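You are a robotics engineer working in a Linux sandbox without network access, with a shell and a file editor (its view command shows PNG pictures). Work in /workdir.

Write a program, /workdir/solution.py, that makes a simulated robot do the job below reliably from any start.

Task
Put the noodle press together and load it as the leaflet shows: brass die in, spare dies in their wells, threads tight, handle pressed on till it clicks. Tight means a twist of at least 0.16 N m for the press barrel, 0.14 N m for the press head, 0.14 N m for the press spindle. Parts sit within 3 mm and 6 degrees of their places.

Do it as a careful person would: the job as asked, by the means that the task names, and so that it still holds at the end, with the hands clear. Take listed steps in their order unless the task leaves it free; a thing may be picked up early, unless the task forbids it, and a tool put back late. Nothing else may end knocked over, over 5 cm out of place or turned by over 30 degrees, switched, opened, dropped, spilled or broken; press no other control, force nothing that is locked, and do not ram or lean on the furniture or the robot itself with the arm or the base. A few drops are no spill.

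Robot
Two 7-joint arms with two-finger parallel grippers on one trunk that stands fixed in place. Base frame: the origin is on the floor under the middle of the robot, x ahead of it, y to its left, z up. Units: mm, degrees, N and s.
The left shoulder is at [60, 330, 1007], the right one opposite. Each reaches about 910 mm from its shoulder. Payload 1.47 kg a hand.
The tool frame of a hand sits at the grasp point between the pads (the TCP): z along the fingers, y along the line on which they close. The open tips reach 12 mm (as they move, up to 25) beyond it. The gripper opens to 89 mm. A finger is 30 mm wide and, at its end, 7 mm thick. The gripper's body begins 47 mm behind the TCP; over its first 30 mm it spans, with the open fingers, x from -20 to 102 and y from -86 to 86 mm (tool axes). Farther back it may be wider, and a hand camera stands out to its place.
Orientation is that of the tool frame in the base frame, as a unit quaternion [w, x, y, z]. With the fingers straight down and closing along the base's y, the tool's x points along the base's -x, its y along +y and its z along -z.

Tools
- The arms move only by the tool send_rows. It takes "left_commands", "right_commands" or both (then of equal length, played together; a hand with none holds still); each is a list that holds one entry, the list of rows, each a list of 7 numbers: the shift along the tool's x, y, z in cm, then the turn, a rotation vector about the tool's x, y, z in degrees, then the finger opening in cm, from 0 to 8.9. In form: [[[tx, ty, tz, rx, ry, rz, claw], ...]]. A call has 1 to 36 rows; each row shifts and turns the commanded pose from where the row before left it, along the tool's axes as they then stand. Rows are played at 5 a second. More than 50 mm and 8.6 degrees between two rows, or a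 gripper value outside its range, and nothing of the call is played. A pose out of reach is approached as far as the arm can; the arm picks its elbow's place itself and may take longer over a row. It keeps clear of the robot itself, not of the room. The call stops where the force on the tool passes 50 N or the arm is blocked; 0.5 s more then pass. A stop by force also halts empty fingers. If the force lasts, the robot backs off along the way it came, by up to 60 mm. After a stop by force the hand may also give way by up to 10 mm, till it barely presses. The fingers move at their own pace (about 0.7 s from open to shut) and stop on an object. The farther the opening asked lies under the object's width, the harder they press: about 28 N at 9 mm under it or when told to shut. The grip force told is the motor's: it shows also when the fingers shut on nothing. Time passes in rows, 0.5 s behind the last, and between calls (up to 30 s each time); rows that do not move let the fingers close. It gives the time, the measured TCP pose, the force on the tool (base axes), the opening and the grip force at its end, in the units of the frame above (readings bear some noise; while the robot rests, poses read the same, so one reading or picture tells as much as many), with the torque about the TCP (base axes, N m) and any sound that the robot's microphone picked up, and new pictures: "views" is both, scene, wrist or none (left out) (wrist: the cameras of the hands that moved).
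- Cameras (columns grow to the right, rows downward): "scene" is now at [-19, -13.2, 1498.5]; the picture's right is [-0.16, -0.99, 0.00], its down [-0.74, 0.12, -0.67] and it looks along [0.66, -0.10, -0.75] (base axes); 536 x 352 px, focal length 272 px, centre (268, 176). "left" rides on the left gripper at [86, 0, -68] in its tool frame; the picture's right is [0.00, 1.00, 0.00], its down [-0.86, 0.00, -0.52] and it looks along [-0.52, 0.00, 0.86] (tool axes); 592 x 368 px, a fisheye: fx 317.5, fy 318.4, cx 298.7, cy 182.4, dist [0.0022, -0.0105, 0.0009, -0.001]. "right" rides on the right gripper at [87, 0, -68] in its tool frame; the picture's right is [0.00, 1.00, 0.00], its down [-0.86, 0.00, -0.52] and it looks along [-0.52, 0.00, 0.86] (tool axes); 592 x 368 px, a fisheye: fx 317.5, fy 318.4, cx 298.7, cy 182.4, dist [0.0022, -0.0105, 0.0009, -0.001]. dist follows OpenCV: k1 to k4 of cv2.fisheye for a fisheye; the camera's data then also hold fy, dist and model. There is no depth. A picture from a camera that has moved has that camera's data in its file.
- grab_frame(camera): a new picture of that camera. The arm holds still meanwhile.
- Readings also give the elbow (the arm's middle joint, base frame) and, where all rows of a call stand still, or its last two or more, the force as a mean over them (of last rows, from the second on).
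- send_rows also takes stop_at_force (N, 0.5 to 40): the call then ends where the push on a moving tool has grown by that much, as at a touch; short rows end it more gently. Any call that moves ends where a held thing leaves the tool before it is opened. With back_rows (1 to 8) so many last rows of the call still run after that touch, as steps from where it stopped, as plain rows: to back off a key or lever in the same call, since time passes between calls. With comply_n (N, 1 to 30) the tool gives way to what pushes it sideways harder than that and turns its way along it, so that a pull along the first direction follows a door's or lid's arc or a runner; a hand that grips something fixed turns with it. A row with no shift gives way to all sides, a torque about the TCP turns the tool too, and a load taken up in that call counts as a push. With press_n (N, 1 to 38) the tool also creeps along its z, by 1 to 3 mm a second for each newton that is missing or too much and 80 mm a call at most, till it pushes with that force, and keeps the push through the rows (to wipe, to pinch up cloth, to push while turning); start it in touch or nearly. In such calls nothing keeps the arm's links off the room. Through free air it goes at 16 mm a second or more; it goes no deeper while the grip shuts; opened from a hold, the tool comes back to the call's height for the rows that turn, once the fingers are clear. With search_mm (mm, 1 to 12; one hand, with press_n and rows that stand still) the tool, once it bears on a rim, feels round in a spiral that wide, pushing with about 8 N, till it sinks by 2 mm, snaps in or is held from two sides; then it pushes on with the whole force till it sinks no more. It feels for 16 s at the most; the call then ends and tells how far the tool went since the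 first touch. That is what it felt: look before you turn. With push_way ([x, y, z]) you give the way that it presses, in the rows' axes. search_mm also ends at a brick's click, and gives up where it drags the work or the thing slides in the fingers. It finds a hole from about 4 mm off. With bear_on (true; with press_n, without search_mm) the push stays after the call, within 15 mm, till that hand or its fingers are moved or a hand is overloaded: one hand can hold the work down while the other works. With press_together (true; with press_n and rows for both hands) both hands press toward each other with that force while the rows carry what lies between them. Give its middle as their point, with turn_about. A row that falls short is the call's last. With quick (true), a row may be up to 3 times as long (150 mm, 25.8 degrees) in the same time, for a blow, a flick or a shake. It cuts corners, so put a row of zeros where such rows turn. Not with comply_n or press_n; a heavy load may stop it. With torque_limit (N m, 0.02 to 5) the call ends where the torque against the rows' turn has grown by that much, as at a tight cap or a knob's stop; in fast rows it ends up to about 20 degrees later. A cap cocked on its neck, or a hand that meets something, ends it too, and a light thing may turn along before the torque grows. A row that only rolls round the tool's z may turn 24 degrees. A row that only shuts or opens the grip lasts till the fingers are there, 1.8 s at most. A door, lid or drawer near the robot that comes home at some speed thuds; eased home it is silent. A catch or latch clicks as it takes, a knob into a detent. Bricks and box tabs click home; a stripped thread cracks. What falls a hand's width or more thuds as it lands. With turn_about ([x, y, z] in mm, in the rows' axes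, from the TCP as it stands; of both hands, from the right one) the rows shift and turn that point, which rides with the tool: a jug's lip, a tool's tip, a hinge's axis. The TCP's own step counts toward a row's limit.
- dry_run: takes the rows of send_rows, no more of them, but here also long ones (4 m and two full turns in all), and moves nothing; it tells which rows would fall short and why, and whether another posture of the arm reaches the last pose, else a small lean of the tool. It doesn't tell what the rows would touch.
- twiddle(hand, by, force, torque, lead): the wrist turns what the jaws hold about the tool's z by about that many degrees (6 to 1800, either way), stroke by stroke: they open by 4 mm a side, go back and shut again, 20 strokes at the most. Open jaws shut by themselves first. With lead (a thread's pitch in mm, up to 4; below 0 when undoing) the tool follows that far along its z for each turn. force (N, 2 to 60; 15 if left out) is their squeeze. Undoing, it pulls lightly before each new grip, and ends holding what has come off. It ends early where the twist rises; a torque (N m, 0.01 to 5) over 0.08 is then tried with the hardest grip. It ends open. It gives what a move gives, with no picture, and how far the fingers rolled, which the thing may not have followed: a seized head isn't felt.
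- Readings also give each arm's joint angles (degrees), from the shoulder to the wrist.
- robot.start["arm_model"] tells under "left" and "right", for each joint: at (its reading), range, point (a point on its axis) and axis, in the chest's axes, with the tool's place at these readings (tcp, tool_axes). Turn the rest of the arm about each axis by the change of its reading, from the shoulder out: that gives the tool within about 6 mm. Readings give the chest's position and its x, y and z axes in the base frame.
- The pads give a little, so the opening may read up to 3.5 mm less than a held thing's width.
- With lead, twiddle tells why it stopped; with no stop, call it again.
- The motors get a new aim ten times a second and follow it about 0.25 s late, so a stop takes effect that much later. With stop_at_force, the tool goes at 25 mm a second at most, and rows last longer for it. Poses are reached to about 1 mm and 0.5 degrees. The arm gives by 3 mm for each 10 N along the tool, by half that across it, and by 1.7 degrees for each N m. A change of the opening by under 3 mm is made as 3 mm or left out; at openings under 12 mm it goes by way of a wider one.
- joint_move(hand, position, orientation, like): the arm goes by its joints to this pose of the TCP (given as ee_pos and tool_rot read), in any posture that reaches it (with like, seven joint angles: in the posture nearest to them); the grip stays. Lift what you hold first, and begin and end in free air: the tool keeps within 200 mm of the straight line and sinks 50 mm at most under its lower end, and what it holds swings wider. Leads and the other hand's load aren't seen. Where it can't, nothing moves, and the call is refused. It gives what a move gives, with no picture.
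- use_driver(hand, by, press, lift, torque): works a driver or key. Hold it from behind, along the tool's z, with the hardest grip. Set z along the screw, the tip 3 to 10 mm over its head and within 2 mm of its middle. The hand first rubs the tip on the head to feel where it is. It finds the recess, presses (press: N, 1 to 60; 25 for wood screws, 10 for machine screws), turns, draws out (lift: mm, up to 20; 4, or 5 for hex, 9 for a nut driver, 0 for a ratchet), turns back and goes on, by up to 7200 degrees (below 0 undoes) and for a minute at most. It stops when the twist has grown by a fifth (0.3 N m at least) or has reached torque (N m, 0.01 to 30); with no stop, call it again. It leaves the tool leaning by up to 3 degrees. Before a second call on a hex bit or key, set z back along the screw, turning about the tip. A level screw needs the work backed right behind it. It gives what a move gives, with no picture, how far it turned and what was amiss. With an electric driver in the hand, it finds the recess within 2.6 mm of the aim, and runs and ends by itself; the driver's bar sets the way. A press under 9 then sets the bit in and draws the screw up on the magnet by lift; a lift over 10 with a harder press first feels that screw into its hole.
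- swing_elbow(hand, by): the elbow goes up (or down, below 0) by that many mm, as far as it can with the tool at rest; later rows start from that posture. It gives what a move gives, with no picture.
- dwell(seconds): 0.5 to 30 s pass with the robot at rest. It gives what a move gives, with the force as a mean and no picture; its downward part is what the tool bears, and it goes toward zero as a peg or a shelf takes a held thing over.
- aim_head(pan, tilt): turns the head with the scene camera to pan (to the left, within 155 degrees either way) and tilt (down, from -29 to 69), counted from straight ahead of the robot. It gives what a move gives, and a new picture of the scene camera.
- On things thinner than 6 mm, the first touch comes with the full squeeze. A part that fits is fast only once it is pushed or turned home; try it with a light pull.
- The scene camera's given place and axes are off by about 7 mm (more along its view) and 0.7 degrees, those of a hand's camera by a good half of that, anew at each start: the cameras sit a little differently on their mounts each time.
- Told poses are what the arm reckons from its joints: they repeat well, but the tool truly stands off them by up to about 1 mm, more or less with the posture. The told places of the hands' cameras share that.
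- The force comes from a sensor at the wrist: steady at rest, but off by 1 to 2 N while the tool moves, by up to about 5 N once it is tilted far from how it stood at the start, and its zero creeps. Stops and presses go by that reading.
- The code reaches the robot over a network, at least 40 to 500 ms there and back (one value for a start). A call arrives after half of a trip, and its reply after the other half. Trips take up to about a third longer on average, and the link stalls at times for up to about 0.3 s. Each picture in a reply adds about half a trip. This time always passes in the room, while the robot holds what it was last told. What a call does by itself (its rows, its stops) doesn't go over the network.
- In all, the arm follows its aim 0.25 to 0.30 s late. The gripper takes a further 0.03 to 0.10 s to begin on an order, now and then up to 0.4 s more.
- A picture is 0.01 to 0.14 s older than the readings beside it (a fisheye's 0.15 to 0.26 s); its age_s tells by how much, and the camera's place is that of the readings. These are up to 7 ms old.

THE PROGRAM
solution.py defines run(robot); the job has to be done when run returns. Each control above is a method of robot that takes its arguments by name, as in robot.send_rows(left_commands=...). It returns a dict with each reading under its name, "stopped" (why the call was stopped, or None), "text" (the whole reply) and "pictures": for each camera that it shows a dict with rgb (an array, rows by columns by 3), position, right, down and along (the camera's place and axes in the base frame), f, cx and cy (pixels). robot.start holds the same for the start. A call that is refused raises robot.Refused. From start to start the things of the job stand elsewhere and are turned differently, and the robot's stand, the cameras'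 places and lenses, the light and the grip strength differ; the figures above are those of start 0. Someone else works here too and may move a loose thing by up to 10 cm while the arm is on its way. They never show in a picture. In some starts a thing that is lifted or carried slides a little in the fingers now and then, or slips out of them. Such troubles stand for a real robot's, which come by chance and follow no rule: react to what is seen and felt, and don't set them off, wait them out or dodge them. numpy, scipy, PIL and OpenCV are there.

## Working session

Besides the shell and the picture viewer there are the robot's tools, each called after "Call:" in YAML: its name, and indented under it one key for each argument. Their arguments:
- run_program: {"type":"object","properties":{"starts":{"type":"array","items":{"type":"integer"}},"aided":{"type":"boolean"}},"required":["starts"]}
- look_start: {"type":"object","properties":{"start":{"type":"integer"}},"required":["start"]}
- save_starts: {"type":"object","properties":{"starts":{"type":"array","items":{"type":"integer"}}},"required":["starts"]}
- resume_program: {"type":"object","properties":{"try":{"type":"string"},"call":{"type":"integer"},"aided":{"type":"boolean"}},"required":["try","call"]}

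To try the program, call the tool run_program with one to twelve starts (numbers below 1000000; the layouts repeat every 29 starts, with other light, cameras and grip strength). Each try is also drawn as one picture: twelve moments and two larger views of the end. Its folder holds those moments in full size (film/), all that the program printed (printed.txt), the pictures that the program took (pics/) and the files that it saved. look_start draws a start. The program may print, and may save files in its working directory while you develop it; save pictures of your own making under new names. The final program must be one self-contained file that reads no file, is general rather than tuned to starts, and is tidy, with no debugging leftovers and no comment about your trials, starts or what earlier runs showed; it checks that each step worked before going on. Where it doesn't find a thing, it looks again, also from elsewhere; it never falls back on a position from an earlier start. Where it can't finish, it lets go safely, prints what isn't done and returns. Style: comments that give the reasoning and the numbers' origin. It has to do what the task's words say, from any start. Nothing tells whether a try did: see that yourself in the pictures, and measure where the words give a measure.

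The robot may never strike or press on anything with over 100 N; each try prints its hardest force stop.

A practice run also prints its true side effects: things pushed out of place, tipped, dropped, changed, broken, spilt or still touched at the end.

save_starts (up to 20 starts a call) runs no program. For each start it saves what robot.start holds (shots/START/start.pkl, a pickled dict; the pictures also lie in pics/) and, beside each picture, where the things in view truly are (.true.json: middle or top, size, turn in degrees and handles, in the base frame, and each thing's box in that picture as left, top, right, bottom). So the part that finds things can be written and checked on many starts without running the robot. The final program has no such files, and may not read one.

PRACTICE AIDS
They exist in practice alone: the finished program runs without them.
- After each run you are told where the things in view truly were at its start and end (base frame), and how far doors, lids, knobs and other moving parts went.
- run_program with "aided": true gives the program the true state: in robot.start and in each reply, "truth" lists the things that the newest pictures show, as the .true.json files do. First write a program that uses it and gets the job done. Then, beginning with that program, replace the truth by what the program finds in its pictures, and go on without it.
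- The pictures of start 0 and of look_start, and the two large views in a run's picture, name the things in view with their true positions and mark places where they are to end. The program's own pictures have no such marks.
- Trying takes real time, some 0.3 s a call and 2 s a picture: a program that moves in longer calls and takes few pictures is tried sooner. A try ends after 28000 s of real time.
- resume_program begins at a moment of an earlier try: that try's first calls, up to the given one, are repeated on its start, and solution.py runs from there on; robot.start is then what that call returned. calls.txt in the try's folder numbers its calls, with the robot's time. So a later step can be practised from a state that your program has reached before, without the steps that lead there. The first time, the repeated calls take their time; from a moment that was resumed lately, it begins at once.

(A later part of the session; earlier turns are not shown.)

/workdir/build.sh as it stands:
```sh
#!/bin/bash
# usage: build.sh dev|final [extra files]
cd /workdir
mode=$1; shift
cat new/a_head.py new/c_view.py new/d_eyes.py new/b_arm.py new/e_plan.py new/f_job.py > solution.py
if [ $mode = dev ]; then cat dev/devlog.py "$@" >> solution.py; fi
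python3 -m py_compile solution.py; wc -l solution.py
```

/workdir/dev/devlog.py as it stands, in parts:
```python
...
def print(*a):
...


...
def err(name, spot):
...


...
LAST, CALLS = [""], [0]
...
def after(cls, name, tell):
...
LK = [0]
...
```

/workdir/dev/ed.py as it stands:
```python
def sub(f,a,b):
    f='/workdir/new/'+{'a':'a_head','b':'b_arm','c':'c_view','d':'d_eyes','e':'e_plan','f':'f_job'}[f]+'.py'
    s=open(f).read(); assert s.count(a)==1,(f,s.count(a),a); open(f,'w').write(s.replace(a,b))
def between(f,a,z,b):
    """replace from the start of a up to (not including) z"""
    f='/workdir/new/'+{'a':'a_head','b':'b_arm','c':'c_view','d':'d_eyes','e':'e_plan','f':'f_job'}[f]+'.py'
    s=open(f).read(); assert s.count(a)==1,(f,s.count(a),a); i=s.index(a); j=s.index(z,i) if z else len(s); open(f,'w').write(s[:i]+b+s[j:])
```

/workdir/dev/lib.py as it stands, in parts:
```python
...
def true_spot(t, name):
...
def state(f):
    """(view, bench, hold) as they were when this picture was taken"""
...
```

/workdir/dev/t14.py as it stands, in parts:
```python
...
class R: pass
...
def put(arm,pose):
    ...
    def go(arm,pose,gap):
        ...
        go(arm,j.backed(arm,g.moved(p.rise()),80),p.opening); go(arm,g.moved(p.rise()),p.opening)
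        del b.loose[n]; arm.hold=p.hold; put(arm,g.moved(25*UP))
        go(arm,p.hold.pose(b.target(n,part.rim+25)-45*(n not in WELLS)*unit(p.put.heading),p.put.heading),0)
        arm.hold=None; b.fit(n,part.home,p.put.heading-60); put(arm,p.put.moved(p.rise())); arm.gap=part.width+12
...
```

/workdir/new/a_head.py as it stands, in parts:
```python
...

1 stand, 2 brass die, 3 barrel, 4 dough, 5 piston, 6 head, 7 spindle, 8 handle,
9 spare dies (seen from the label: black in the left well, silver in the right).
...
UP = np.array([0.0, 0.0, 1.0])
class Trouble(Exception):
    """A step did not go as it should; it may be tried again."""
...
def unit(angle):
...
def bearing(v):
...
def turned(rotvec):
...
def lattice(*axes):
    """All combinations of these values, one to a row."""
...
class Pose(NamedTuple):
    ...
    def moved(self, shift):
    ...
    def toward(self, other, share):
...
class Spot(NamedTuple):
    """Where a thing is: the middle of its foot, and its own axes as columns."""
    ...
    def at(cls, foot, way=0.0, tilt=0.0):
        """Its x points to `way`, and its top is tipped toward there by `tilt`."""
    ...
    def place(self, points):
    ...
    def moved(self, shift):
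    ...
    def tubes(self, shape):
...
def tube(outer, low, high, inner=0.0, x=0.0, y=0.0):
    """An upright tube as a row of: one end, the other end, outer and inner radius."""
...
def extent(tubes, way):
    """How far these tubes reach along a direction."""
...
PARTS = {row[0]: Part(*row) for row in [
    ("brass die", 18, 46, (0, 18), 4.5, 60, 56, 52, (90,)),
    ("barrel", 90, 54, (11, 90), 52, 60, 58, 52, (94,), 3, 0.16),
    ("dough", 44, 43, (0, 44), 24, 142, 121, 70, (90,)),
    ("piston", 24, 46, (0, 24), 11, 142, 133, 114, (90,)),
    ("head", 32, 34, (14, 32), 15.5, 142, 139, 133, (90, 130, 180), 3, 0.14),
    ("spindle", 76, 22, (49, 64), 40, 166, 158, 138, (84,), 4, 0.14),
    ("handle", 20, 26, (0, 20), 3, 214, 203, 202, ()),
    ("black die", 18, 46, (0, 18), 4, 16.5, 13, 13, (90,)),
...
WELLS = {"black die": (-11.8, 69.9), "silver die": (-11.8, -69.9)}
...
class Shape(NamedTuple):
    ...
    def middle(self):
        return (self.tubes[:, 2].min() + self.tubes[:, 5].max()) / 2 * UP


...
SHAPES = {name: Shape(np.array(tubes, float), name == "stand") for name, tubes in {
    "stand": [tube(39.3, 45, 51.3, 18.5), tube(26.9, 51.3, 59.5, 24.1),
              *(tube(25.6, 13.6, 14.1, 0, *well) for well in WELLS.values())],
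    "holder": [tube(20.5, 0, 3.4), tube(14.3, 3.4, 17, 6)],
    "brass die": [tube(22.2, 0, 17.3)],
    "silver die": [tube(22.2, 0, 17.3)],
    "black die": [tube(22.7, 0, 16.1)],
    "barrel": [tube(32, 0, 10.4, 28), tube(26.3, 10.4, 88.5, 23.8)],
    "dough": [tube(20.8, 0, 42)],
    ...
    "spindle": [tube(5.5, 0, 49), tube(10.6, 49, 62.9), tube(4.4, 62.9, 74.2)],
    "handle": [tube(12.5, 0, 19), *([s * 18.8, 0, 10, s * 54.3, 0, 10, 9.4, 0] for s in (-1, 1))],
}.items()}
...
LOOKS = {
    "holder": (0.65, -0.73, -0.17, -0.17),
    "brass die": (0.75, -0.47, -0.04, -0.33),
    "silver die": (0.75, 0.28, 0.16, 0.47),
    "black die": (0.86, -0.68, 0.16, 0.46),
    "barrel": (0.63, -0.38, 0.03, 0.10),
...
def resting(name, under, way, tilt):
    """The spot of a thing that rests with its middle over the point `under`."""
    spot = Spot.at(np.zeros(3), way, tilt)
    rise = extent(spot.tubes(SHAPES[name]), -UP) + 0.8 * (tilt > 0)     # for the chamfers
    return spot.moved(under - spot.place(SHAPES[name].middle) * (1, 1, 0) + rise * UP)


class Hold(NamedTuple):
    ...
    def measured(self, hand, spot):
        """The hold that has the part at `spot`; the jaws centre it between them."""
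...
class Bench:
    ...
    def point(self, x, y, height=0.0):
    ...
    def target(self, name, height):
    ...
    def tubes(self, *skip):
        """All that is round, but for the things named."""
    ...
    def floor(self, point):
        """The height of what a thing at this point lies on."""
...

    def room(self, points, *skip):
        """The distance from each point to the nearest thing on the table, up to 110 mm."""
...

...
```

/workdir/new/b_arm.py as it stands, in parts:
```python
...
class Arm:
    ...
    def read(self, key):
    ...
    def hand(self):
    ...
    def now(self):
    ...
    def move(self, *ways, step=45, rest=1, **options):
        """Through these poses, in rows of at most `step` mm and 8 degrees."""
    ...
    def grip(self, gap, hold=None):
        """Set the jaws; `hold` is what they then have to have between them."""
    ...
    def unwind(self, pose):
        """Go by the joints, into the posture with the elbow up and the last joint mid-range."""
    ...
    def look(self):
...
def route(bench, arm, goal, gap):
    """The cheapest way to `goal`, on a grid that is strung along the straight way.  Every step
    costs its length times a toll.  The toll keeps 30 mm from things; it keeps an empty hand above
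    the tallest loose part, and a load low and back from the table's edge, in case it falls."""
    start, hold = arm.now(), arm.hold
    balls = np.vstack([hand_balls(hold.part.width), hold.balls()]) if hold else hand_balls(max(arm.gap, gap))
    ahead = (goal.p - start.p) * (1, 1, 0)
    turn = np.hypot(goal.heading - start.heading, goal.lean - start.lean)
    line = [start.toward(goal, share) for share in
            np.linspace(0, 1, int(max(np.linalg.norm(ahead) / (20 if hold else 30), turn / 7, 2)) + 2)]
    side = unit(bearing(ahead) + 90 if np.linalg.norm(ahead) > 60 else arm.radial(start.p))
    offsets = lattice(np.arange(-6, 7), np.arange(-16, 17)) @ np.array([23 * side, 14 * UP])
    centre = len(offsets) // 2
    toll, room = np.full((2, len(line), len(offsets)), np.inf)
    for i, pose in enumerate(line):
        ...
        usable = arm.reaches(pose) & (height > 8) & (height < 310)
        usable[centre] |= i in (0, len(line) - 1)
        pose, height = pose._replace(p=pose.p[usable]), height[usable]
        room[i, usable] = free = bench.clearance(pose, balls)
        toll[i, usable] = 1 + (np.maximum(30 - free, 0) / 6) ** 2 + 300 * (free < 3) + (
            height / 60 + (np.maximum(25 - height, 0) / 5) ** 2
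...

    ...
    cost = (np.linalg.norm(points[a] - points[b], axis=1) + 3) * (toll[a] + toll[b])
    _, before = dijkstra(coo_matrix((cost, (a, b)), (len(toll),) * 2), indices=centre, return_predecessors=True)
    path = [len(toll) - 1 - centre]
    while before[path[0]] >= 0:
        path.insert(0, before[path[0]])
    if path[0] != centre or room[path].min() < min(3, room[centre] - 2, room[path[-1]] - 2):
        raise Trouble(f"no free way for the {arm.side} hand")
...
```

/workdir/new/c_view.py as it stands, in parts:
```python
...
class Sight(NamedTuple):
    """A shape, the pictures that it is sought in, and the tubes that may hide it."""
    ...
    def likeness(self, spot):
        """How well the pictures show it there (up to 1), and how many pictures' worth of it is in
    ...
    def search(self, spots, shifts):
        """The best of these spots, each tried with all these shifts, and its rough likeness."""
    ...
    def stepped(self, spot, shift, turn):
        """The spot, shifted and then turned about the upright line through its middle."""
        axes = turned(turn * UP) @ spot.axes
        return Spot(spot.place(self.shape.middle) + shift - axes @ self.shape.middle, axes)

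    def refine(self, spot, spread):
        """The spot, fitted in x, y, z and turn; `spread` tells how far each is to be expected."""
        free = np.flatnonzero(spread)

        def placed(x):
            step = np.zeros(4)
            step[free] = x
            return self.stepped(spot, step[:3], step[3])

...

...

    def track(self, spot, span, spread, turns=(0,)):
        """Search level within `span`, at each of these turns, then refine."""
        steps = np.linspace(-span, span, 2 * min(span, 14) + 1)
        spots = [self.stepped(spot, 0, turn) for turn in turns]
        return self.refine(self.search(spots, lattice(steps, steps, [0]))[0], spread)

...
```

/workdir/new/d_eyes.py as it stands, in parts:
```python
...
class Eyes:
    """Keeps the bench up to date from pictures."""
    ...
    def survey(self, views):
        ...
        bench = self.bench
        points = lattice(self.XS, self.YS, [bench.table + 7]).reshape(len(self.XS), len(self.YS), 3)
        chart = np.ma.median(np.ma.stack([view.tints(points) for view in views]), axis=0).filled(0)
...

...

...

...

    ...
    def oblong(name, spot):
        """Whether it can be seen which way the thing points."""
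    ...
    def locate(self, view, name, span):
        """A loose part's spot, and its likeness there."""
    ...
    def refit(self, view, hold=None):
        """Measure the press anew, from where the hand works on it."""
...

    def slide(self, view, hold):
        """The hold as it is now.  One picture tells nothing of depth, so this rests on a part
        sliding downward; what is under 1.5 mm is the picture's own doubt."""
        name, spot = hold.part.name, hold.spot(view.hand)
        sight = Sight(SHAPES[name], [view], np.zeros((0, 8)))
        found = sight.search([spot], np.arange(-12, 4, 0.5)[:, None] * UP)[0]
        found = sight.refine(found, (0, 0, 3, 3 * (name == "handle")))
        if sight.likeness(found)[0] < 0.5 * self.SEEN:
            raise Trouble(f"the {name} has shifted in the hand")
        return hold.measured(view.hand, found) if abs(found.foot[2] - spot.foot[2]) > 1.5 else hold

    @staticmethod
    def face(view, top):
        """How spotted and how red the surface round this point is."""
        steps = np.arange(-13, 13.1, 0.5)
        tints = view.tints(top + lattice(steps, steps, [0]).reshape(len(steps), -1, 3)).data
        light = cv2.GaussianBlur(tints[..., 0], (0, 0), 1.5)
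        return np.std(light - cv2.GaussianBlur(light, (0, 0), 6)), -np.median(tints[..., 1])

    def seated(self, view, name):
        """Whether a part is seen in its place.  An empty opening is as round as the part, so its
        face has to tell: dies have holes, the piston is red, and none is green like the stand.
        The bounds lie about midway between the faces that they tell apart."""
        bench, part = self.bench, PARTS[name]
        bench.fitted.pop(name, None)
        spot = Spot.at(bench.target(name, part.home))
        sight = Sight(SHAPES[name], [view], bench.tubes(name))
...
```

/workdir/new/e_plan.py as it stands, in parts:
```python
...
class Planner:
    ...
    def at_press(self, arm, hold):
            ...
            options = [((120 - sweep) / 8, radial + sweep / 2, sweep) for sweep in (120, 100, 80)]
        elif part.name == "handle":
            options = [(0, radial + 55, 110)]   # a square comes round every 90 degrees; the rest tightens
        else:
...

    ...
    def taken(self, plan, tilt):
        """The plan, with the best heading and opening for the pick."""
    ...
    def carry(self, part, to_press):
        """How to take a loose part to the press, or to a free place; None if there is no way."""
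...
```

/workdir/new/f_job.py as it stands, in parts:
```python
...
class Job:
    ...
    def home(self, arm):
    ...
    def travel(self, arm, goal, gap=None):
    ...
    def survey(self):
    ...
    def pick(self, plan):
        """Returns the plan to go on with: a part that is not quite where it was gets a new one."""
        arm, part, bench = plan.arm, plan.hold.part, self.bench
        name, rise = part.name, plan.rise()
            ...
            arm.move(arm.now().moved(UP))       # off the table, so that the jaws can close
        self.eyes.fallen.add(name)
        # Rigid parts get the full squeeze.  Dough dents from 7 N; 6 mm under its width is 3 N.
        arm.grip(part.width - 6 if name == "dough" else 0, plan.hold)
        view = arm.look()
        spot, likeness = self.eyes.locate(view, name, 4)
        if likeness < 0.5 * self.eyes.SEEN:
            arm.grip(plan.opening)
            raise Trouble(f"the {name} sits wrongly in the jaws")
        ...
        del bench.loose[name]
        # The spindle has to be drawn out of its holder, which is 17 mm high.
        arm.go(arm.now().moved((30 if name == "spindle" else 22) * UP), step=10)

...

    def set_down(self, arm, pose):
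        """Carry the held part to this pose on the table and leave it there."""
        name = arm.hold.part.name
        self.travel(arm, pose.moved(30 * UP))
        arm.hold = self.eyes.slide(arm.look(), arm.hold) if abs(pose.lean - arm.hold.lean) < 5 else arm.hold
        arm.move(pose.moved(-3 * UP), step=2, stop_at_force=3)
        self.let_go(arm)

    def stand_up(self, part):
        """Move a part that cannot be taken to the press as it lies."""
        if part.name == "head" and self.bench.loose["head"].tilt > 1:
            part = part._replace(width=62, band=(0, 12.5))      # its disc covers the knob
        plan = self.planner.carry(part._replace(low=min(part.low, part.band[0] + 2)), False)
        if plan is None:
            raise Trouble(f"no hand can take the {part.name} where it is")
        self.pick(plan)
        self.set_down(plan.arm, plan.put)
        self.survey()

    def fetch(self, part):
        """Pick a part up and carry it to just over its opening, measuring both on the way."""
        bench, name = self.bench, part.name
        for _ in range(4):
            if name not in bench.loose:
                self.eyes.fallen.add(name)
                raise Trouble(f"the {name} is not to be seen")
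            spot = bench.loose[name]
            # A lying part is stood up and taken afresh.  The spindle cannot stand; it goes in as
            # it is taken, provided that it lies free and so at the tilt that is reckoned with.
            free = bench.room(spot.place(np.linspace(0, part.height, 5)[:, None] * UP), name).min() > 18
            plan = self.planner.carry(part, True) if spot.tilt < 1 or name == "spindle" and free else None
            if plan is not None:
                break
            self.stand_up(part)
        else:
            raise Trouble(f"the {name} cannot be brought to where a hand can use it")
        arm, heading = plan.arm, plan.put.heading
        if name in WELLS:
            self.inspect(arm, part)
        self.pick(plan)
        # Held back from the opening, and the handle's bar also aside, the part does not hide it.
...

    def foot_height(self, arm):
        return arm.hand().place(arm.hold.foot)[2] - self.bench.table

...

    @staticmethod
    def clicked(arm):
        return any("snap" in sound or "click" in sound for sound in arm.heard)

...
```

View /tmp/m.png

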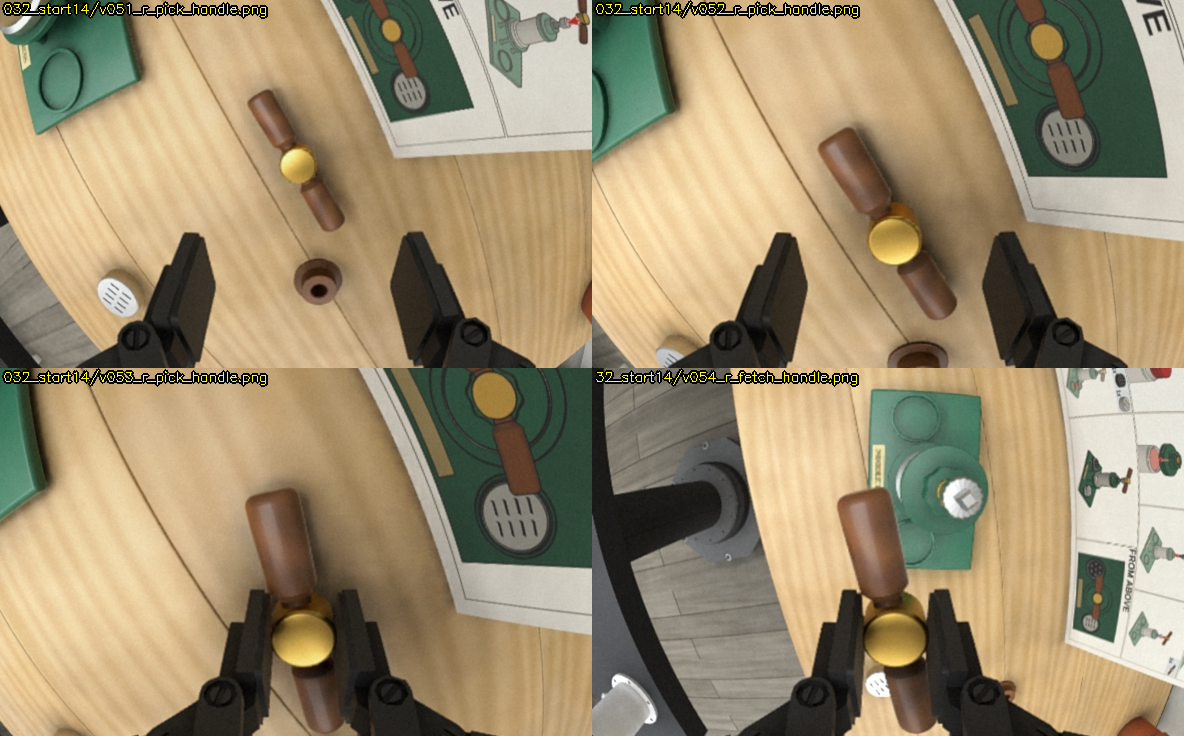

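```bash
cd /workdir; export OMP_NUM_THREADS=1 OPENBLAS_NUM_THREADS=1; grep -c "^ lower<key.*force" runs/030*/log.txt; cat > dev/t18.py <<'E'
from lib import *
n=sys.argv[1]; D=[]
for f in sorted(glob.glob(f'/workdir/runs/03[12]*/v*pick_{n.replace(" ","_")}.pkl')):
    v,b,h=state(f)
    if n not in b.loose or n not in v.d['truth'] or v.d['truth'][n]['centre'][2]>737+PARTS[n].height/2: continue
    t=true_spot(v.d['truth'][n],n)
    if np.linalg.norm(t.foot-b.loose[n].foot)>8: continue
    d=t.foot-v.eye; D.append((v,b,t,unit(bearing(d)),np.linalg.norm(d)))
ang=np.array([d[4] for d in D]); q=np.quantile(ang,[1/3,2/3]); G=[ang>=q[1],(ang>=q[0])&(ang<q[1]),ang<q[0]]; print(n,[int(g.sum()) for g in G])
arms=SHAPES['handle'].tubes[1:].tolist()
C={'brass die':[[tube(23,1.5,16.5),tube(21.6,16.5,18)]],
   'piston':[[tube(23,1.5,22.5),tube(21.6,22.5,24)],[tube(23,1.5,22),tube(21,22,24)],[tube(22.6,1,23)]],
   'dough':[[tube(21.5,2,42),tube(19.5,42,44)],[tube(21.5,1.5,42.5),tube(20,42.5,44)],[tube(21.5,3,41),tube(18.5,41,44)],[tube(21,1,43)]],
   'handle':[[tube(13,1.5,18.5),tube(11.6,18.5,20),*arms],[tube(13,1,19),tube(12,19,20),*arms]]}
for T in [SHAPES[n].tubes]+C[n]:
    SHAPES[n]=Shape(np.array(T,float)); R=[]
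    for v,b,t,u,a in D:
        s,lk=Eyes(b).locate(v,n,5); e=s.foot-t.foot; R.append((e@u,np.cross(u,e)[2],lk))
    R=np.array(R); print(np.array(T)[:2,[6,2,5]].tolist(),' | '.join('%+.1f±%.1f max%.1f lk%.2f/%.2f'%(R[g,0].mean(),R[g,0].std(),abs(R[g,0]).max(),R[g,2].mean(),R[g,2].min()) for g in G if g.any()))
E
cd dev; (python3 t18.py "brass die"; python3 t18.py dough) > /tmp/o1 & (python3 t18.py piston; python3 t18.py handle) > /tmp/o2; wait; cat /tmp/o1 /tmp/o2
```

```text
runs/030_start18/log.txt:0
runs/030_start21/log.txt:1
runs/030_start25/log.txt:3
runs/030_start4/log.txt:1
brass die [21, 20, 20]
[[22.2, 0.0, 17.3]] +0.0±0.4 max0.8 lk0.78/0.76 | -0.2±0.5 max1.6 lk0.72/0.68 | -0.1±0.5 max0.9 lk0.60/0.53
[[23.0, 1.5, 16.5], [21.6, 16.5, 18.0]] -0.2±0.4 max1.0 lk0.76/0.68 | -0.0±0.4 max0.9 lk0.69/0.63 | -0.1±0.3 max0.7 lk0.63/0.53
dough [20, 20, 20]
[[20.8, 0.0, 42.0]] +0.2±0.6 max1.1 lk0.60/0.55 | +0.1±0.5 max1.1 lk0.49/0.41 | -0.1±0.5 max1.3 lk0.34/0.25
[[21.5, 2.0, 42.0], [19.5, 42.0, 44.0]] +0.1±0.7 max1.5 lk0.56/0.50 | -0.1±0.6 max1.4 lk0.44/0.38 | -0.5±0.8 max2.1 lk0.28/0.20
[[21.5, 1.5, 42.5], [20.0, 42.5, 44.0]] -0.4±0.6 max1.6 lk0.61/0.56 | -0.5±0.5 max1.6 lk0.47/0.40 | -0.6±0.5 max1.9 lk0.29/0.20
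[[21.5, 3.0, 41.0], [18.5, 41.0, 44.0]] +0.6±0.8 max2.3 lk0.45/0.40 | +0.3±0.5 max1.0 lk0.36/0.30 | -0.5±0.9 max1.9 lk0.27/0.21
[[21.0, 1.0, 43.0]] +0.2±0.6 max1.4 lk0.59/0.54 | -0.5±0.5 max1.8 lk0.51/0.43 | -0.8±0.5 max1.8 lk0.33/0.23
piston [22, 21, 22]
[[22.6, 0.0, 22.0]] +0.0±0.7 max1.4 lk0.82/0.81 | +0.1±0.6 max1.6 lk0.77/0.72 | +0.0±0.4 max1.1 lk0.64/0.57
[[23.0, 1.5, 22.5], [21.6, 22.5, 24.0]] +0.2±0.7 max1.6 lk0.81/0.79 | +0.1±0.6 max1.5 lk0.70/0.66 | +0.0±0.6 max1.9 lk0.59/0.52
[[23.0, 1.5, 22.0], [21.0, 22.0, 24.0]] +0.0±0.7 max1.4 lk0.79/0.76 | +0.2±0.6 max1.6 lk0.70/0.66 | +0.1±0.5 max1.2 lk0.63/0.59
[[22.6, 1.0, 23.0]] -0.2±0.6 max1.6 lk0.82/0.81 | -0.5±0.6 max1.6 lk0.77/0.72 | -0.5±0.6 max1.7 lk0.62/0.50
handle [21, 21, 21]
[[12.5, 0.0, 19.0], [9.4, 10.0, 10.0]] -0.0±0.8 max2.2 lk0.56/0.51 | -0.3±0.6 max1.5 lk0.59/0.55 | -0.3±0.6 max1.4 lk0.54/0.41
[[13.0, 1.5, 18.5], [11.6, 18.5, 20.0]] -0.0±0.8 max2.1 lk0.59/0.56 | -0.2±0.6 max1.4 lk0.61/0.53 | -0.3±0.6 max1.4 lk0.57/0.46
[[13.0, 1.0, 19.0], [12.0, 19.0, 20.0]] -0.0±0.8 max1.9 lk0.60/0.56 | -0.2±0.6 max1.4 lk0.61/0.56 | -0.3±0.6 max1.4 lk0.57/0.45
```

```bash
cd /workdir; cp -r new new_v1; cat > /tmp/e.py <<'E'
exec(open('dev/ed.py').read())
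sub('a','''    "brass die": [tube(22.2, 0, 17.3)],
    "silver die": [tube(22.2, 0, 17.3)],
    "black die": [tube(22.7, 0, 16.1)],
''','''    **{f"{kind} die": [tube(23, 1.5, 16.5), tube(21.6, 16.5, 18)] for kind in ("brass", "silver", "black")},
''')
sub('a','''    "handle": [tube(12.5, 0, 19), *([s * 18.8, 0, 10, s * 54.3, 0, 10, 9.4, 0] for s in (-1, 1))],''',
'''    "handle": [tube(13, 1, 19), tube(12, 19, 20),
               *([s * 18.8, 0, 10, s * 54.3, 0, 10, 9.4, 0] for s in (-1, 1))],''')
sub('a','''        return (self.tubes[:, 2].min() + self.tubes[:, 5].max()) / 2 * UP''','''        return self.tubes[:, 5].max() / 2 * UP''')
sub('a','''3, 214, 203, 202, ()),''','''3, 214, 203, 202, (90,)),''')
sub('a','''52, (94,), 3, 0.16),''','''52, (94, 180), 3, 0.16),''')
sub('a','''    rise = extent(spot.tubes(SHAPES[name]), -UP) + 0.8 * (tilt > 0)     # for the chamfers
    return spot.moved(under - spot.place(SHAPES[name].middle) * (1, 1, 0) + rise * UP)
''','''    rise = extent(spot.tubes(SHAPES[name]), -UP) + 0.5 if tilt else 0   # 0.5 for the chamfers
    return spot.moved(under - spot.place(SHAPES[name].middle) * (1, 1, 0) + rise * UP)
''')
sub('a','''    def room(self, points, *skip):''','''    def settled(self, name, spot):
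        """The nearest spot at which a part rests flat."""
        middle = spot.place(SHAPES[name].middle)
        tilt = min((0, 180, *PARTS[name].lies), key=lambda tilt: abs(tilt - spot.tilt))
        way = bearing(spot.axes[:, 2]) if tilt % 180 else spot.way
        return resting(name, np.r_[middle[:2], self.floor(middle)], way, tilt)

    def room(self, points, *skip):''')

sub('c','''        """The spot, shifted and then turned about the upright line through its middle."""
        axes = turned(turn * UP) @ spot.axes''','''        """The spot, shifted and then turned about its middle by a rotation vector."""
        axes = turned(turn) @ spot.axes''')
sub('c','''        """The spot, fitted in x, y, z and turn; `spread` tells how far each is to be expected."""''',
'''        """The spot, fitted in x, y, z, turn and, if `spread` goes on, tip about x and y.
        `spread` tells how far each is to be expected."""''')
sub('c','''            step = np.zeros(4)
            step[free] = x
            return self.stepped(spot, step[:3], step[3])''','''            step = np.zeros(6)
            step[free] = x
            return self.stepped(spot, step[:3], step[[4, 5, 3]])''')
sub('c','self.stepped(spot, 0, turn) for','self.stepped(spot, 0, turn * UP) for')

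between('d','    def slide(self, view, hold):','    @staticmethod\n    def face','''    def slide(self, view, hold):
        """The hold as it is now.  One picture tells nothing of depth, so this rests on a part
        sliding downward; what is under 2.5 mm is the picture's own doubt, and is left to touch."""
        name, spot = hold.part.name, hold.spot(view.hand)
        sight = Sight(SHAPES[name], [view], np.zeros((0, 8)))
        found = sight.refine(sight.search([spot], np.arange(-12, 4, 0.5)[:, None] * UP)[0], (0, 0, 3))
        slid = spot.foot[2] - found.foot[2] > 2.5 and sight.likeness(found)[0] > self.SEEN
        return hold.measured(view.hand, found) if slid else hold

    def study(self, views, name):
        """Measure a fallen part in all its freedoms, since it may lean on something."""
        bench, shape, spot = self.bench, SHAPES[name], self.bench.loose[name]
        sight = Sight(shape, views, bench.tubes(name, "holder"))
        turns = range(-90, 91, 10) if self.oblong(name, spot) else [0]
        spot = sight.refine(sight.track(spot, 10, (3, 3, 3, 5 * self.oblong(name, spot)), turns), (3, 3, 3, 3, 8, 8))
        if sight.likeness(spot)[0] < 0.5 * LOOKS[name][0]:
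            raise Trouble(f"the {name} is no longer where it was")
        flat = bench.settled(name, spot)
        off, slant = (spot.place(shape.middle) - flat.place(shape.middle))[2], abs(spot.tilt - flat.tilt)
        if slant > 20:
            spot = Spot.at(spot.foot, bearing(spot.axes[:, 2]), spot.tilt)
        else:       # a slight slant rights itself when the part is set down
            spot = flat.moved(off * (abs(off) > 2.5 or slant > 8) * UP)
        bench.loose[name] = spot

''')

# route: level grid, low carry
sub('b','''    ahead = (goal.p - start.p) * (1, 1, 0)
''','''    ahead, (levels, rest) = (goal.p - start.p) * (1, 1, 0), divmod(goal.p[2] - start.p[2], 14)
''')
sub('b','''    line = [start.toward(goal, share) for share in''','''    line = [start.toward(goal._replace(p=start.p + ahead + rest * UP), share) for share in''')
sub('b','''    offsets = lattice(np.arange(-6, 7), np.arange(-16, 17)) @ np.array([23 * side, 14 * UP])
    centre = len(offsets) // 2
''','''    offsets = lattice(np.arange(-6, 7), np.arange(-30, 31)) @ np.array([23 * side, 14 * UP])
    first, last = len(offsets) // 2, len(offsets) // 2 + int(levels)
''')
sub('b','''        usable[centre] |= i in (0, len(line) - 1)
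''','''        usable[first] |= i == 0
        usable[last] |= i == len(line) - 1
''')
between('b','        toll[i, usable] = 1 +','    points = ','''        toll[i, usable] = 1 + 300 * (free < 3) + (
            (np.maximum(20 - free, 0) / 4) ** 2 + height / 40
            + np.maximum(min(start.p[0], goal.p[0]) - pose.p[:, 0], 0) / 10 if hold else
            (np.maximum(30 - free, 0) / 6) ** 2 + np.maximum(110 - height, 0) / 25)

    shape, toll, room = (len(line), 13, 61), toll.ravel(), room.ravel()
''')
sub('b','indices=centre,','indices=first,')
sub('b','path = [len(toll) - 1 - centre]','path = [len(toll) - len(offsets) + last]')
sub('b','if path[0] != centre or room[path].min() < min(3, room[centre] - 2,','if path[0] != first or room[path].min() < min(3, room[first] - 2,')
sub('b','''The toll keeps 30 mm from things; it keeps an empty hand above
    the tallest loose part, and a load low and back from the table's edge, in case it falls."""''','''The toll keeps 20 to 30 mm from things; it keeps an empty hand
    above the tallest loose part, and a load low and back from the table's edge, in case it falls."""''')

sub('e','''        if part.name == "handle":
            # Jaws''','''        if part.name == "handle" and tilt % 180 == 0:
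            # Jaws''')

between('f','        self.eyes.fallen.add(name)\n        # Rigid','        view = arm.look()','''        self.eyes.fallen.add(name)
        if plan.opening > part.width + 20:      # a bar that is swung into line rides up on the pads
            arm.grip(0)
            arm.grip(part.width + 8)
        # Rigid parts get the full squeeze.  Dough dents from 7 N; 6 mm under its width is 3 N.
        arm.grip(part.width - 6 if name == "dough" else 0, plan.hold)
''')
sub('f','''        """Returns the plan to go on with: a part that is not quite where it was gets a new one."""
''','')
sub('f','''        # The spindle has to be drawn out of its holder, which is 17 mm high.
        arm.go(arm.now().moved((30 if name == "spindle" else 22) * UP), step=10)''','''        # So low that it stays on its foot if it slips.  The spindle's holder is 17 mm high.
        arm.go(arm.now().moved((11 + 17 * (name == "spindle")) * UP), step=10)''')
between('f','    def set_down(self, arm, pose):','    def foot_height','''    def set_down(self, arm, pose):
        """Carry the held part to this pose on the table and leave it there."""
        name = arm.hold.part.name
        self.travel(arm, pose.moved((14 + 17 * (name == "spindle")) * UP))
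        arm.move(pose.moved(-6 * UP), step=2, stop_at_force=3)
        self.bench.loose[name] = self.bench.settled(name, arm.hold.spot(arm.hand()))
        self.let_go(arm)

    def examine(self, name):
        """Look at a fallen part from three sides."""
        middle = self.bench.loose[name].place(SHAPES[name].middle)
        arm = min(self.arms, key=lambda arm: np.linalg.norm(middle - arm.shoulder) - 100 * (arm is self.busy))
        views = [self.regard(arm, middle, 210, *how) for how in ((-55, 10), (55, 10), (0, 30))]
        views = [view for view in views if view is not None]
        if views:
            self.eyes.study(views, name)

    def stand_up(self, part):
        """Take a part to a free place, and turn it toward upright on the way."""
        if part.name == "head" and self.bench.loose["head"].tilt > 1:
            part = part._replace(width=62, band=(0, 12.5))      # its disc covers the knob
        plan = self.planner.carry(part._replace(low=min(part.low, part.band[0] + 2)), False)
        if plan is None:
            raise Trouble(f"no hand can take the {part.name} where it is")
        self.pick(plan)
        self.set_down(plan.arm, plan.put)

    def fetch(self, part):
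        """Pick a part up and carry it to just over its opening, and measure the press from there."""
        bench, name = self.bench, part.name
        for _ in range(6):
            if name not in bench.loose:
                self.eyes.fallen.add(name)
                raise Trouble(f"the {name} is not to be seen")
            if name in self.eyes.fallen:
                self.examine(name)
            # Only a part that rests flat on the table sits in the hand as it is reckoned to.
            # The spindle cannot stand there, and goes in as it is taken.
            spot = bench.loose[name]
            flat = resting(name, bench.point(0, 0), 0, part.lies[0] * (name == "spindle" and spot.tilt > 1))
            ready = abs(spot.tilt - flat.tilt) < 1 and abs(spot.foot[2] - flat.foot[2]) < 1
            plan = self.planner.carry(part, True) if ready else None
            if plan is not None:
                break
            self.stand_up(part)
        else:
            raise Trouble(f"the {name} cannot be brought to where a hand can use it")
        arm = plan.arm
        if name in WELLS:
            self.inspect(arm, part)
        self.pick(plan)
        self.travel(arm, arm.hold.pose(bench.target(name, part.rim + 14), plan.put.heading))
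        view = arm.look()
        arm.hold, stand = self.eyes.slide(view, arm.hold), bench.stand
        self.eyes.refit(view, arm.hold)
        if name in WELLS:       # from so low, the picture only tells that the press is still there
            bench.stand = stand
        return plan

''')
E
python3 /tmp/e.py; cat >> dev/devlog.py <<'E'
after(Eyes, "study", lambda s, o, v, n: f"* {LAST[0]} study n{len(v)} lk{LK[0]:.2f} {s.bench.loose[n].foot} {err(n, s.bench.loose[n])}")
E
cat > dev/x1.py <<'E'


def run(robot):
    j = Job(robot)
    for arm in j.arms: arm.unwind(j.home(arm))
    j.get_ready()
    for name in ("handle", "brass die", "piston", "black die", "silver die"):
        try:
            j.examine(name)
            s = j.bench.loose[name]
            j.bench.loose[name] = j.bench.settled(name, Spot.at(s.foot, s.way, 180))
            for k in range(2):
                j.stand_up(PARTS[name])
                j.examine(name)
        except (Trouble, robot.Refused) as e:
            print(name, e); j.free_hand(); j.survey()
E
export OMP_NUM_THREADS=1 OPENBLAS_NUM_THREADS=1; sed -i 's/put(arm,g.moved(25\*UP))/put(arm,g.moved((11+17*(n=="spindle"))*UP))/; s/part.rim+25)-45\*(n not in WELLS)\*unit(p.put.heading)/part.rim+14)/' dev/t14.py; cd dev; python3 t14.py 0 > /tmp/o1 & python3 t14.py 1 > /tmp/o2; wait; cat /tmp/o1 /tmp/o2 | awk '{print $1, $(NF-3), $(NF-2), $NF, gsub(/ROUTE|FAIL/,"")}' | tr '\n' ';'; cd ..; ./build.sh dev dev/x1.py
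```

```text
0 1s 3s 10 0;2 1s 3s 11 0;4 1s 3s 11 0;6 2s 2s 11 0;8 1s 3s 10 0;10 1s 3s 11 0;12 1s 3s 10 0;14 2s 3s 11 0;16 2s 3s 11 0;18 1s 3s 11 0;20 2s 3s 10 0;22 1s 3s 10 0;24 1s 3s 11 0;26 2s 3s 11 0;28 2s 3s 10 0;1 1s 3s 11 0;3 1s 3s 10 0;5 1s 3s 11 0;7 2s 3s 10 0;9 2s 3s 11 0;11 1s 3s 10 0;13 2s 3s 10 0;15 2s 3s 11 0;17 1s 3s 11 0;19 1s 3s 10 0;21 2s 3s 11 0;23 2s 3s 11 0;25 2s 3s 11 0;27 2s 3s 10 0;1778 solution.py
```

Call:
run_program:
  starts: [12,16]
  aided: true

```text
start 12: the program ran to its end; ended at 379 s after 197 calls; force stops 0; side effects: none; picture: runs/033_start12/film.png
truly, at the start (base frame, mm): noodle press stand middle [695.0, -43.0, 765.0], turned -79.0 degrees; brass die middle [565.0, 18.0, 744.0], turned -96.0 degrees; dough roll middle [549.0, -158.0, 757.0], turned -76.0 degrees; press piston middle [618.0, -381.0, 747.0], turned -82.0 degrees; silver die middle [540.0, -244.0, 744.0], turned -122.0 degrees; black die middle [580.0, 204.0, 744.0], turned -64.0 degrees; press barrel middle [776.0, 228.0, 780.0], turned -123.0 degrees; press head middle [716.0, 125.0, 751.0], turned -90.0 degrees; press spindle middle [765.0, -365.0, 773.0], turned -90.0 degrees; press handle middle [722.0, -269.0, 745.0], turned -109.0 degrees
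truly, at the end (base frame, mm): noodle press stand middle [695.0, -43.0, 765.0], turned -79.0 degrees; brass die middle [565.0, 18.0, 744.0], turned -96.0 degrees; dough roll middle [549.0, -158.0, 757.0], turned -76.0 degrees; press piston middle [618.0, -381.0, 747.0], turned -82.0 degrees; silver die middle [540.0, -244.0, 744.0], turned -122.0 degrees; black die middle [580.0, 204.0, 744.0], turned -64.0 degrees; press barrel middle [776.0, 228.0, 780.0], turned -123.0 degrees; press head middle [716.0, 125.0, 751.0], turned -90.0 degrees; press spindle middle [765.0, -365.0, 773.0], turned -90.0 degrees; press handle middle [571.0, -511.0, 745.0], turned -19.0 degrees
brass die no hand can take the brass die where it is
piston no hand can take the piston where it is
black die no hand can take the black die where it is
silver die no hand can take the silver die where it is

start 16: the program ran to its end; ended at 358 s after 198 calls; force stops 0; side effects: none; picture: runs/033_start16/film.png
truly, at the start (base frame, mm): noodle press stand middle [695.0, -37.0, 765.0], turned -92.0 degrees; brass die middle [554.0, 48.0, 744.0], turned -57.0 degrees; dough roll middle [603.0, -180.0, 757.0], turned -89.0 degrees; press piston middle [555.0, -255.0, 747.0], turned -73.0 degrees; silver die middle [663.0, -250.0, 744.0], turned -102.0 degrees; black die middle [606.0, 171.0, 744.0], turned -56.0 degrees; press barrel middle [708.0, 258.0, 780.0], turned -69.0 degrees; press head middle [751.0, 152.0, 751.0], turned -114.0 degrees; press spindle middle [765.0, -365.0, 773.0], turned -90.0 degrees; press handle middle [798.0, -207.0, 745.0], turned -85.0 degrees
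truly, at the end (base frame, mm): noodle press stand middle [695.0, -37.0, 765.0], turned -92.0 degrees; brass die middle [554.0, 48.0, 744.0], turned -57.0 degrees; dough roll middle [603.0, -180.0, 757.0], turned -89.0 degrees; press piston middle [555.0, -255.0, 747.0], turned -73.0 degrees; silver die middle [663.0, -250.0, 744.0], turned -102.0 degrees; black die middle [606.0, 171.0, 744.0], turned -56.0 degrees; press barrel middle [708.0, 258.0, 780.0], turned -69.0 degrees; press head middle [751.0, 152.0, 751.0], turned -114.0 degrees; press spindle middle [765.0, -365.0, 773.0], turned -90.0 degrees; press handle middle [602.0, -458.0, 745.0], turned -96.0 degrees
handle the handle is no longer where it was
brass die no hand can take the brass die where it is
piston no hand can take the piston where it is
black die no hand can take the black die where it is
silver die no hand can take the silver die where it is
```

```bash
cd /workdir; for s in 12 16; do grep -E "study|plan|locate|set_down|let_go|!!|TRUTH|g[0-9.]+/2[0-9]" runs/033_start$s/log.txt | cut -c1-190; echo; done | head -70; python3 dev/mont.py /tmp/m.png 4 0.75 $(ls runs/033_start12/*handle*.png runs/033_start12/*regard_.png | sort | tail -n +12 | head -20)
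```

```text
* v023_r_regard_ study n3 lk0.67 [ 722.1 -268.5  735.1] err[0.1 0.5 0.1] tilt 0/0 way 71/-109.0
* plan handle right lean149 tilt180 take180 foot[ 3.3  0.0 10.3] put[ 585.6 -496.6  792.3] h-139 l59 sw0 real91
* v024_r_pick_handle locate lk0.63 err[-0.0  0.5  0.6] tilt 180/0 way 71/-109.0
* v025_r_pick_handle locate lk0.59 err[0.1 0.1 0.6] tilt 180/0 way 71/-109.0
 pick<stand_up t130 r n0 h-109 l-31 d[ 0.3 -0.1  0.4] F[-0.2 -0.5  1.5] Tz0.01 g25.9/28  
* v026_r_pick_handle locate lk0.42 err[0.6 0.9 0.6] tilt 180/0 way 71/-109.0
 pick<stand_up t132 r n2 h-109 l-31 d[-0.8  0.4 -1.4] F[-0.1 -0.3 -0.9] Tz-0.01 g25.9/28 foot30.0  
 set_down<stand_up t139 r n11 h-140 l59 d[0.0 0.0 0.0] F[-0.8 -0.3 -0.1] Tz0.09 g25.9/28 foot55.1  the force on the tool changed by as much as was a 
 let_go<set_down t141 r n0 h-140 l59 d[0.0 0.0 0.0] F[-0.8 -0.1  0.0] Tz0.10 g38.1/0 foot55.1  
 let_go<set_down t143 r n8 h-140 l59 d[-0.3  0.1 -0.0] F[-0.7 -0.3  0.2] Tz0.04 g38.1/0  
   TRUTH MOVED handle [722.0, -269.0, 745.0] [570.0, -511.0, 791.0] 90
* v029_r_regard_ study n3 lk0.54 [ 577.6 -503.9  789.9] err[-0.0  0.5 -1.1] tilt 90/90 way -139/157.0
* plan handle right lean-35 tilt-90 take180 foot[14.7  0.0 27.5] put[ 573.5 -511.2  766.1] h-19 l-35 sw0 real125
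* v030_r_pick_handle locate lk0.52 err[ 0.4  0.9 -1.1] tilt 90/90 way -140/157.0
* v031_r_pick_handle locate lk0.54 err[-0.2  0.4 -1.1] tilt 90/90 way -139/157.0
 pick<stand_up t173 r n0 h41 l55 d[-0.5  0.1  0.3] F[ 0.1 -0.4 -0.3] Tz0.01 g25.9/28  
* v032_r_pick_handle locate lk0.45 err[-0.2 -0.3 -1.1] tilt 90/90 way -139/131.0
 pick<stand_up t176 r n2 h41 l55 d[-0.3  0.1  0.1] F[ 0.0 -0.0 -1.5] Tz0.01 g25.9/28 foot65.9  
 set_down<stand_up t183 r n10 h-19 l-35 d[0.0 0.0 0.0] F[-0.4 -0.1  0.1] Tz0.00 g25.9/28 foot0.2  the force on the tool changed by as much as was a 
 let_go<set_down t184 r n0 h-19 l-35 d[0.0 0.0 0.0] F[-0.3  0.0  0.1] Tz0.00 g38.1/0 foot0.2  
 let_go<set_down t186 r n3 h-19 l-35 d[-0.5  0.2 -0.3] F[-0.6 -0.2  0.1] Tz-0.04 g38.1/0  
   TRUTH MOVED handle [570.0, -510.0, 791.0] [571.0, -511.0, 745.0] 180
* v035_r_regard_ study n3 lk0.71 [ 571.1 -510.1  735.1] err[0.1 0.9 0.1] tilt 0/180 way -19/-19.0
* v038_r_regard_ study n3 lk0.82 [565.0  18.6 735.1] err[-0.0  0.6  0.1]
* plan brass die NONE real178
!! brass die no hand can take the brass die where it is
* v049_r_regard_ study n3 lk0.90 [ 618.6 -380.4  735.1] err[0.6 0.6 0.1]
* plan piston NONE real231
!! piston no hand can take the piston where it is
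* v060_l_regard_ study n3 lk0.87 [580.4 204.2 735.1] err[0.4 0.2 0.1]
* plan black die NONE real278
!! black die no hand can take the black die where it is
* v071_r_regard_ study n3 lk0.84 [ 540.0 -243.5  735.1] err[-0.0  0.5  0.1]
* plan silver die NONE real324
!! silver die no hand can take the silver die where it is

* v023_r_regard_ study n3 lk0.66 [ 797.2 -207.5  735.2] err[-0.8 -0.5  0.2] tilt 0/0 way -265/-85.0
* plan handle right lean149 tilt180 take150 foot[ 3.3  0.0 10.3] put[ 582.3 -373.5  792.4] h-127 l59 sw0 real90
* v024_r_pick_handle locate lk0.59 err[-0.7 -1.1  0.7] tilt 180/0 way -265/-85.0
* v025_r_pick_handle locate lk0.54 err[-1.0 -1.8  0.7] tilt 180/0 way -266/-85.0
 pick<stand_up t128 r n0 h-115 l-31 d[-0.2 -0.3  1.3] F[-0.1 -0.7  1.2] Tz-0.05 g26.1/28  
 pick<stand_up t131 r n0 h-115 l-31 d[ 0.0 -0.1  0.1] F[-0.7 -0.3  0.6] Tz-0.01 g26.1/28  
* v026_r_pick_handle locate lk0.46 err[-0.6 -1.2  0.7] tilt 180/0 way 82/-96.0
 pick<stand_up t133 r n2 h-115 l-31 d[-0.3  0.2 -0.2] F[-0.1 -0.2 -0.6] Tz0.00 g26.1/28 foot31.3  
 set_down<stand_up t139 r n11 h-127 l59 d[0.0 0.0 0.0] F[0.1 0.0 0.3] Tz-0.01 g26.1/28 foot56.1  the force on the tool changed by as much as was a 
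 let_go<set_down t141 r n0 h-127 l59 d[0.0 0.0 0.0] F[ 0.3 -0.1 -0.1] Tz-0.01 g37.8/0 foot56.1  
 let_go<set_down t144 r n8 h-127 l59 d[-0.1 -0.6  0.1] F[ 0.1 -0.2  0.2] Tz-0.07 g37.8/0  
   TRUTH MOVED handle [798.0, -207.0, 745.0] [602.0, -458.0, 745.0] 180
!! handle the handle is no longer where it was
* v040_l_regard_ study n3 lk0.82 [553.4  46.8 735.2] err[-0.6 -1.2  0.2]
* plan brass die NONE real185
!! brass die no hand can take the brass die where it is
* v051_r_regard_ study n3 lk0.91 [ 554.7 -255.2  735.2] err[-0.3 -0.2  0.2]
* plan piston NONE real234
!! piston no hand can take the piston where it is
* v062_l_regard_ study n3 lk0.85 [606.4 171.2 735.2] err[0.4 0.2 0.2]
* plan black die NONE real279
!! black die no hand can take the black die where it is
* v073_r_regard_ study n3 lk0.85 [ 662.5 -250.2  735.2] err[-0.5 -0.2  0.2]
* plan silver die NONE real321
!! silver die no hand can take the silver die where it is
```

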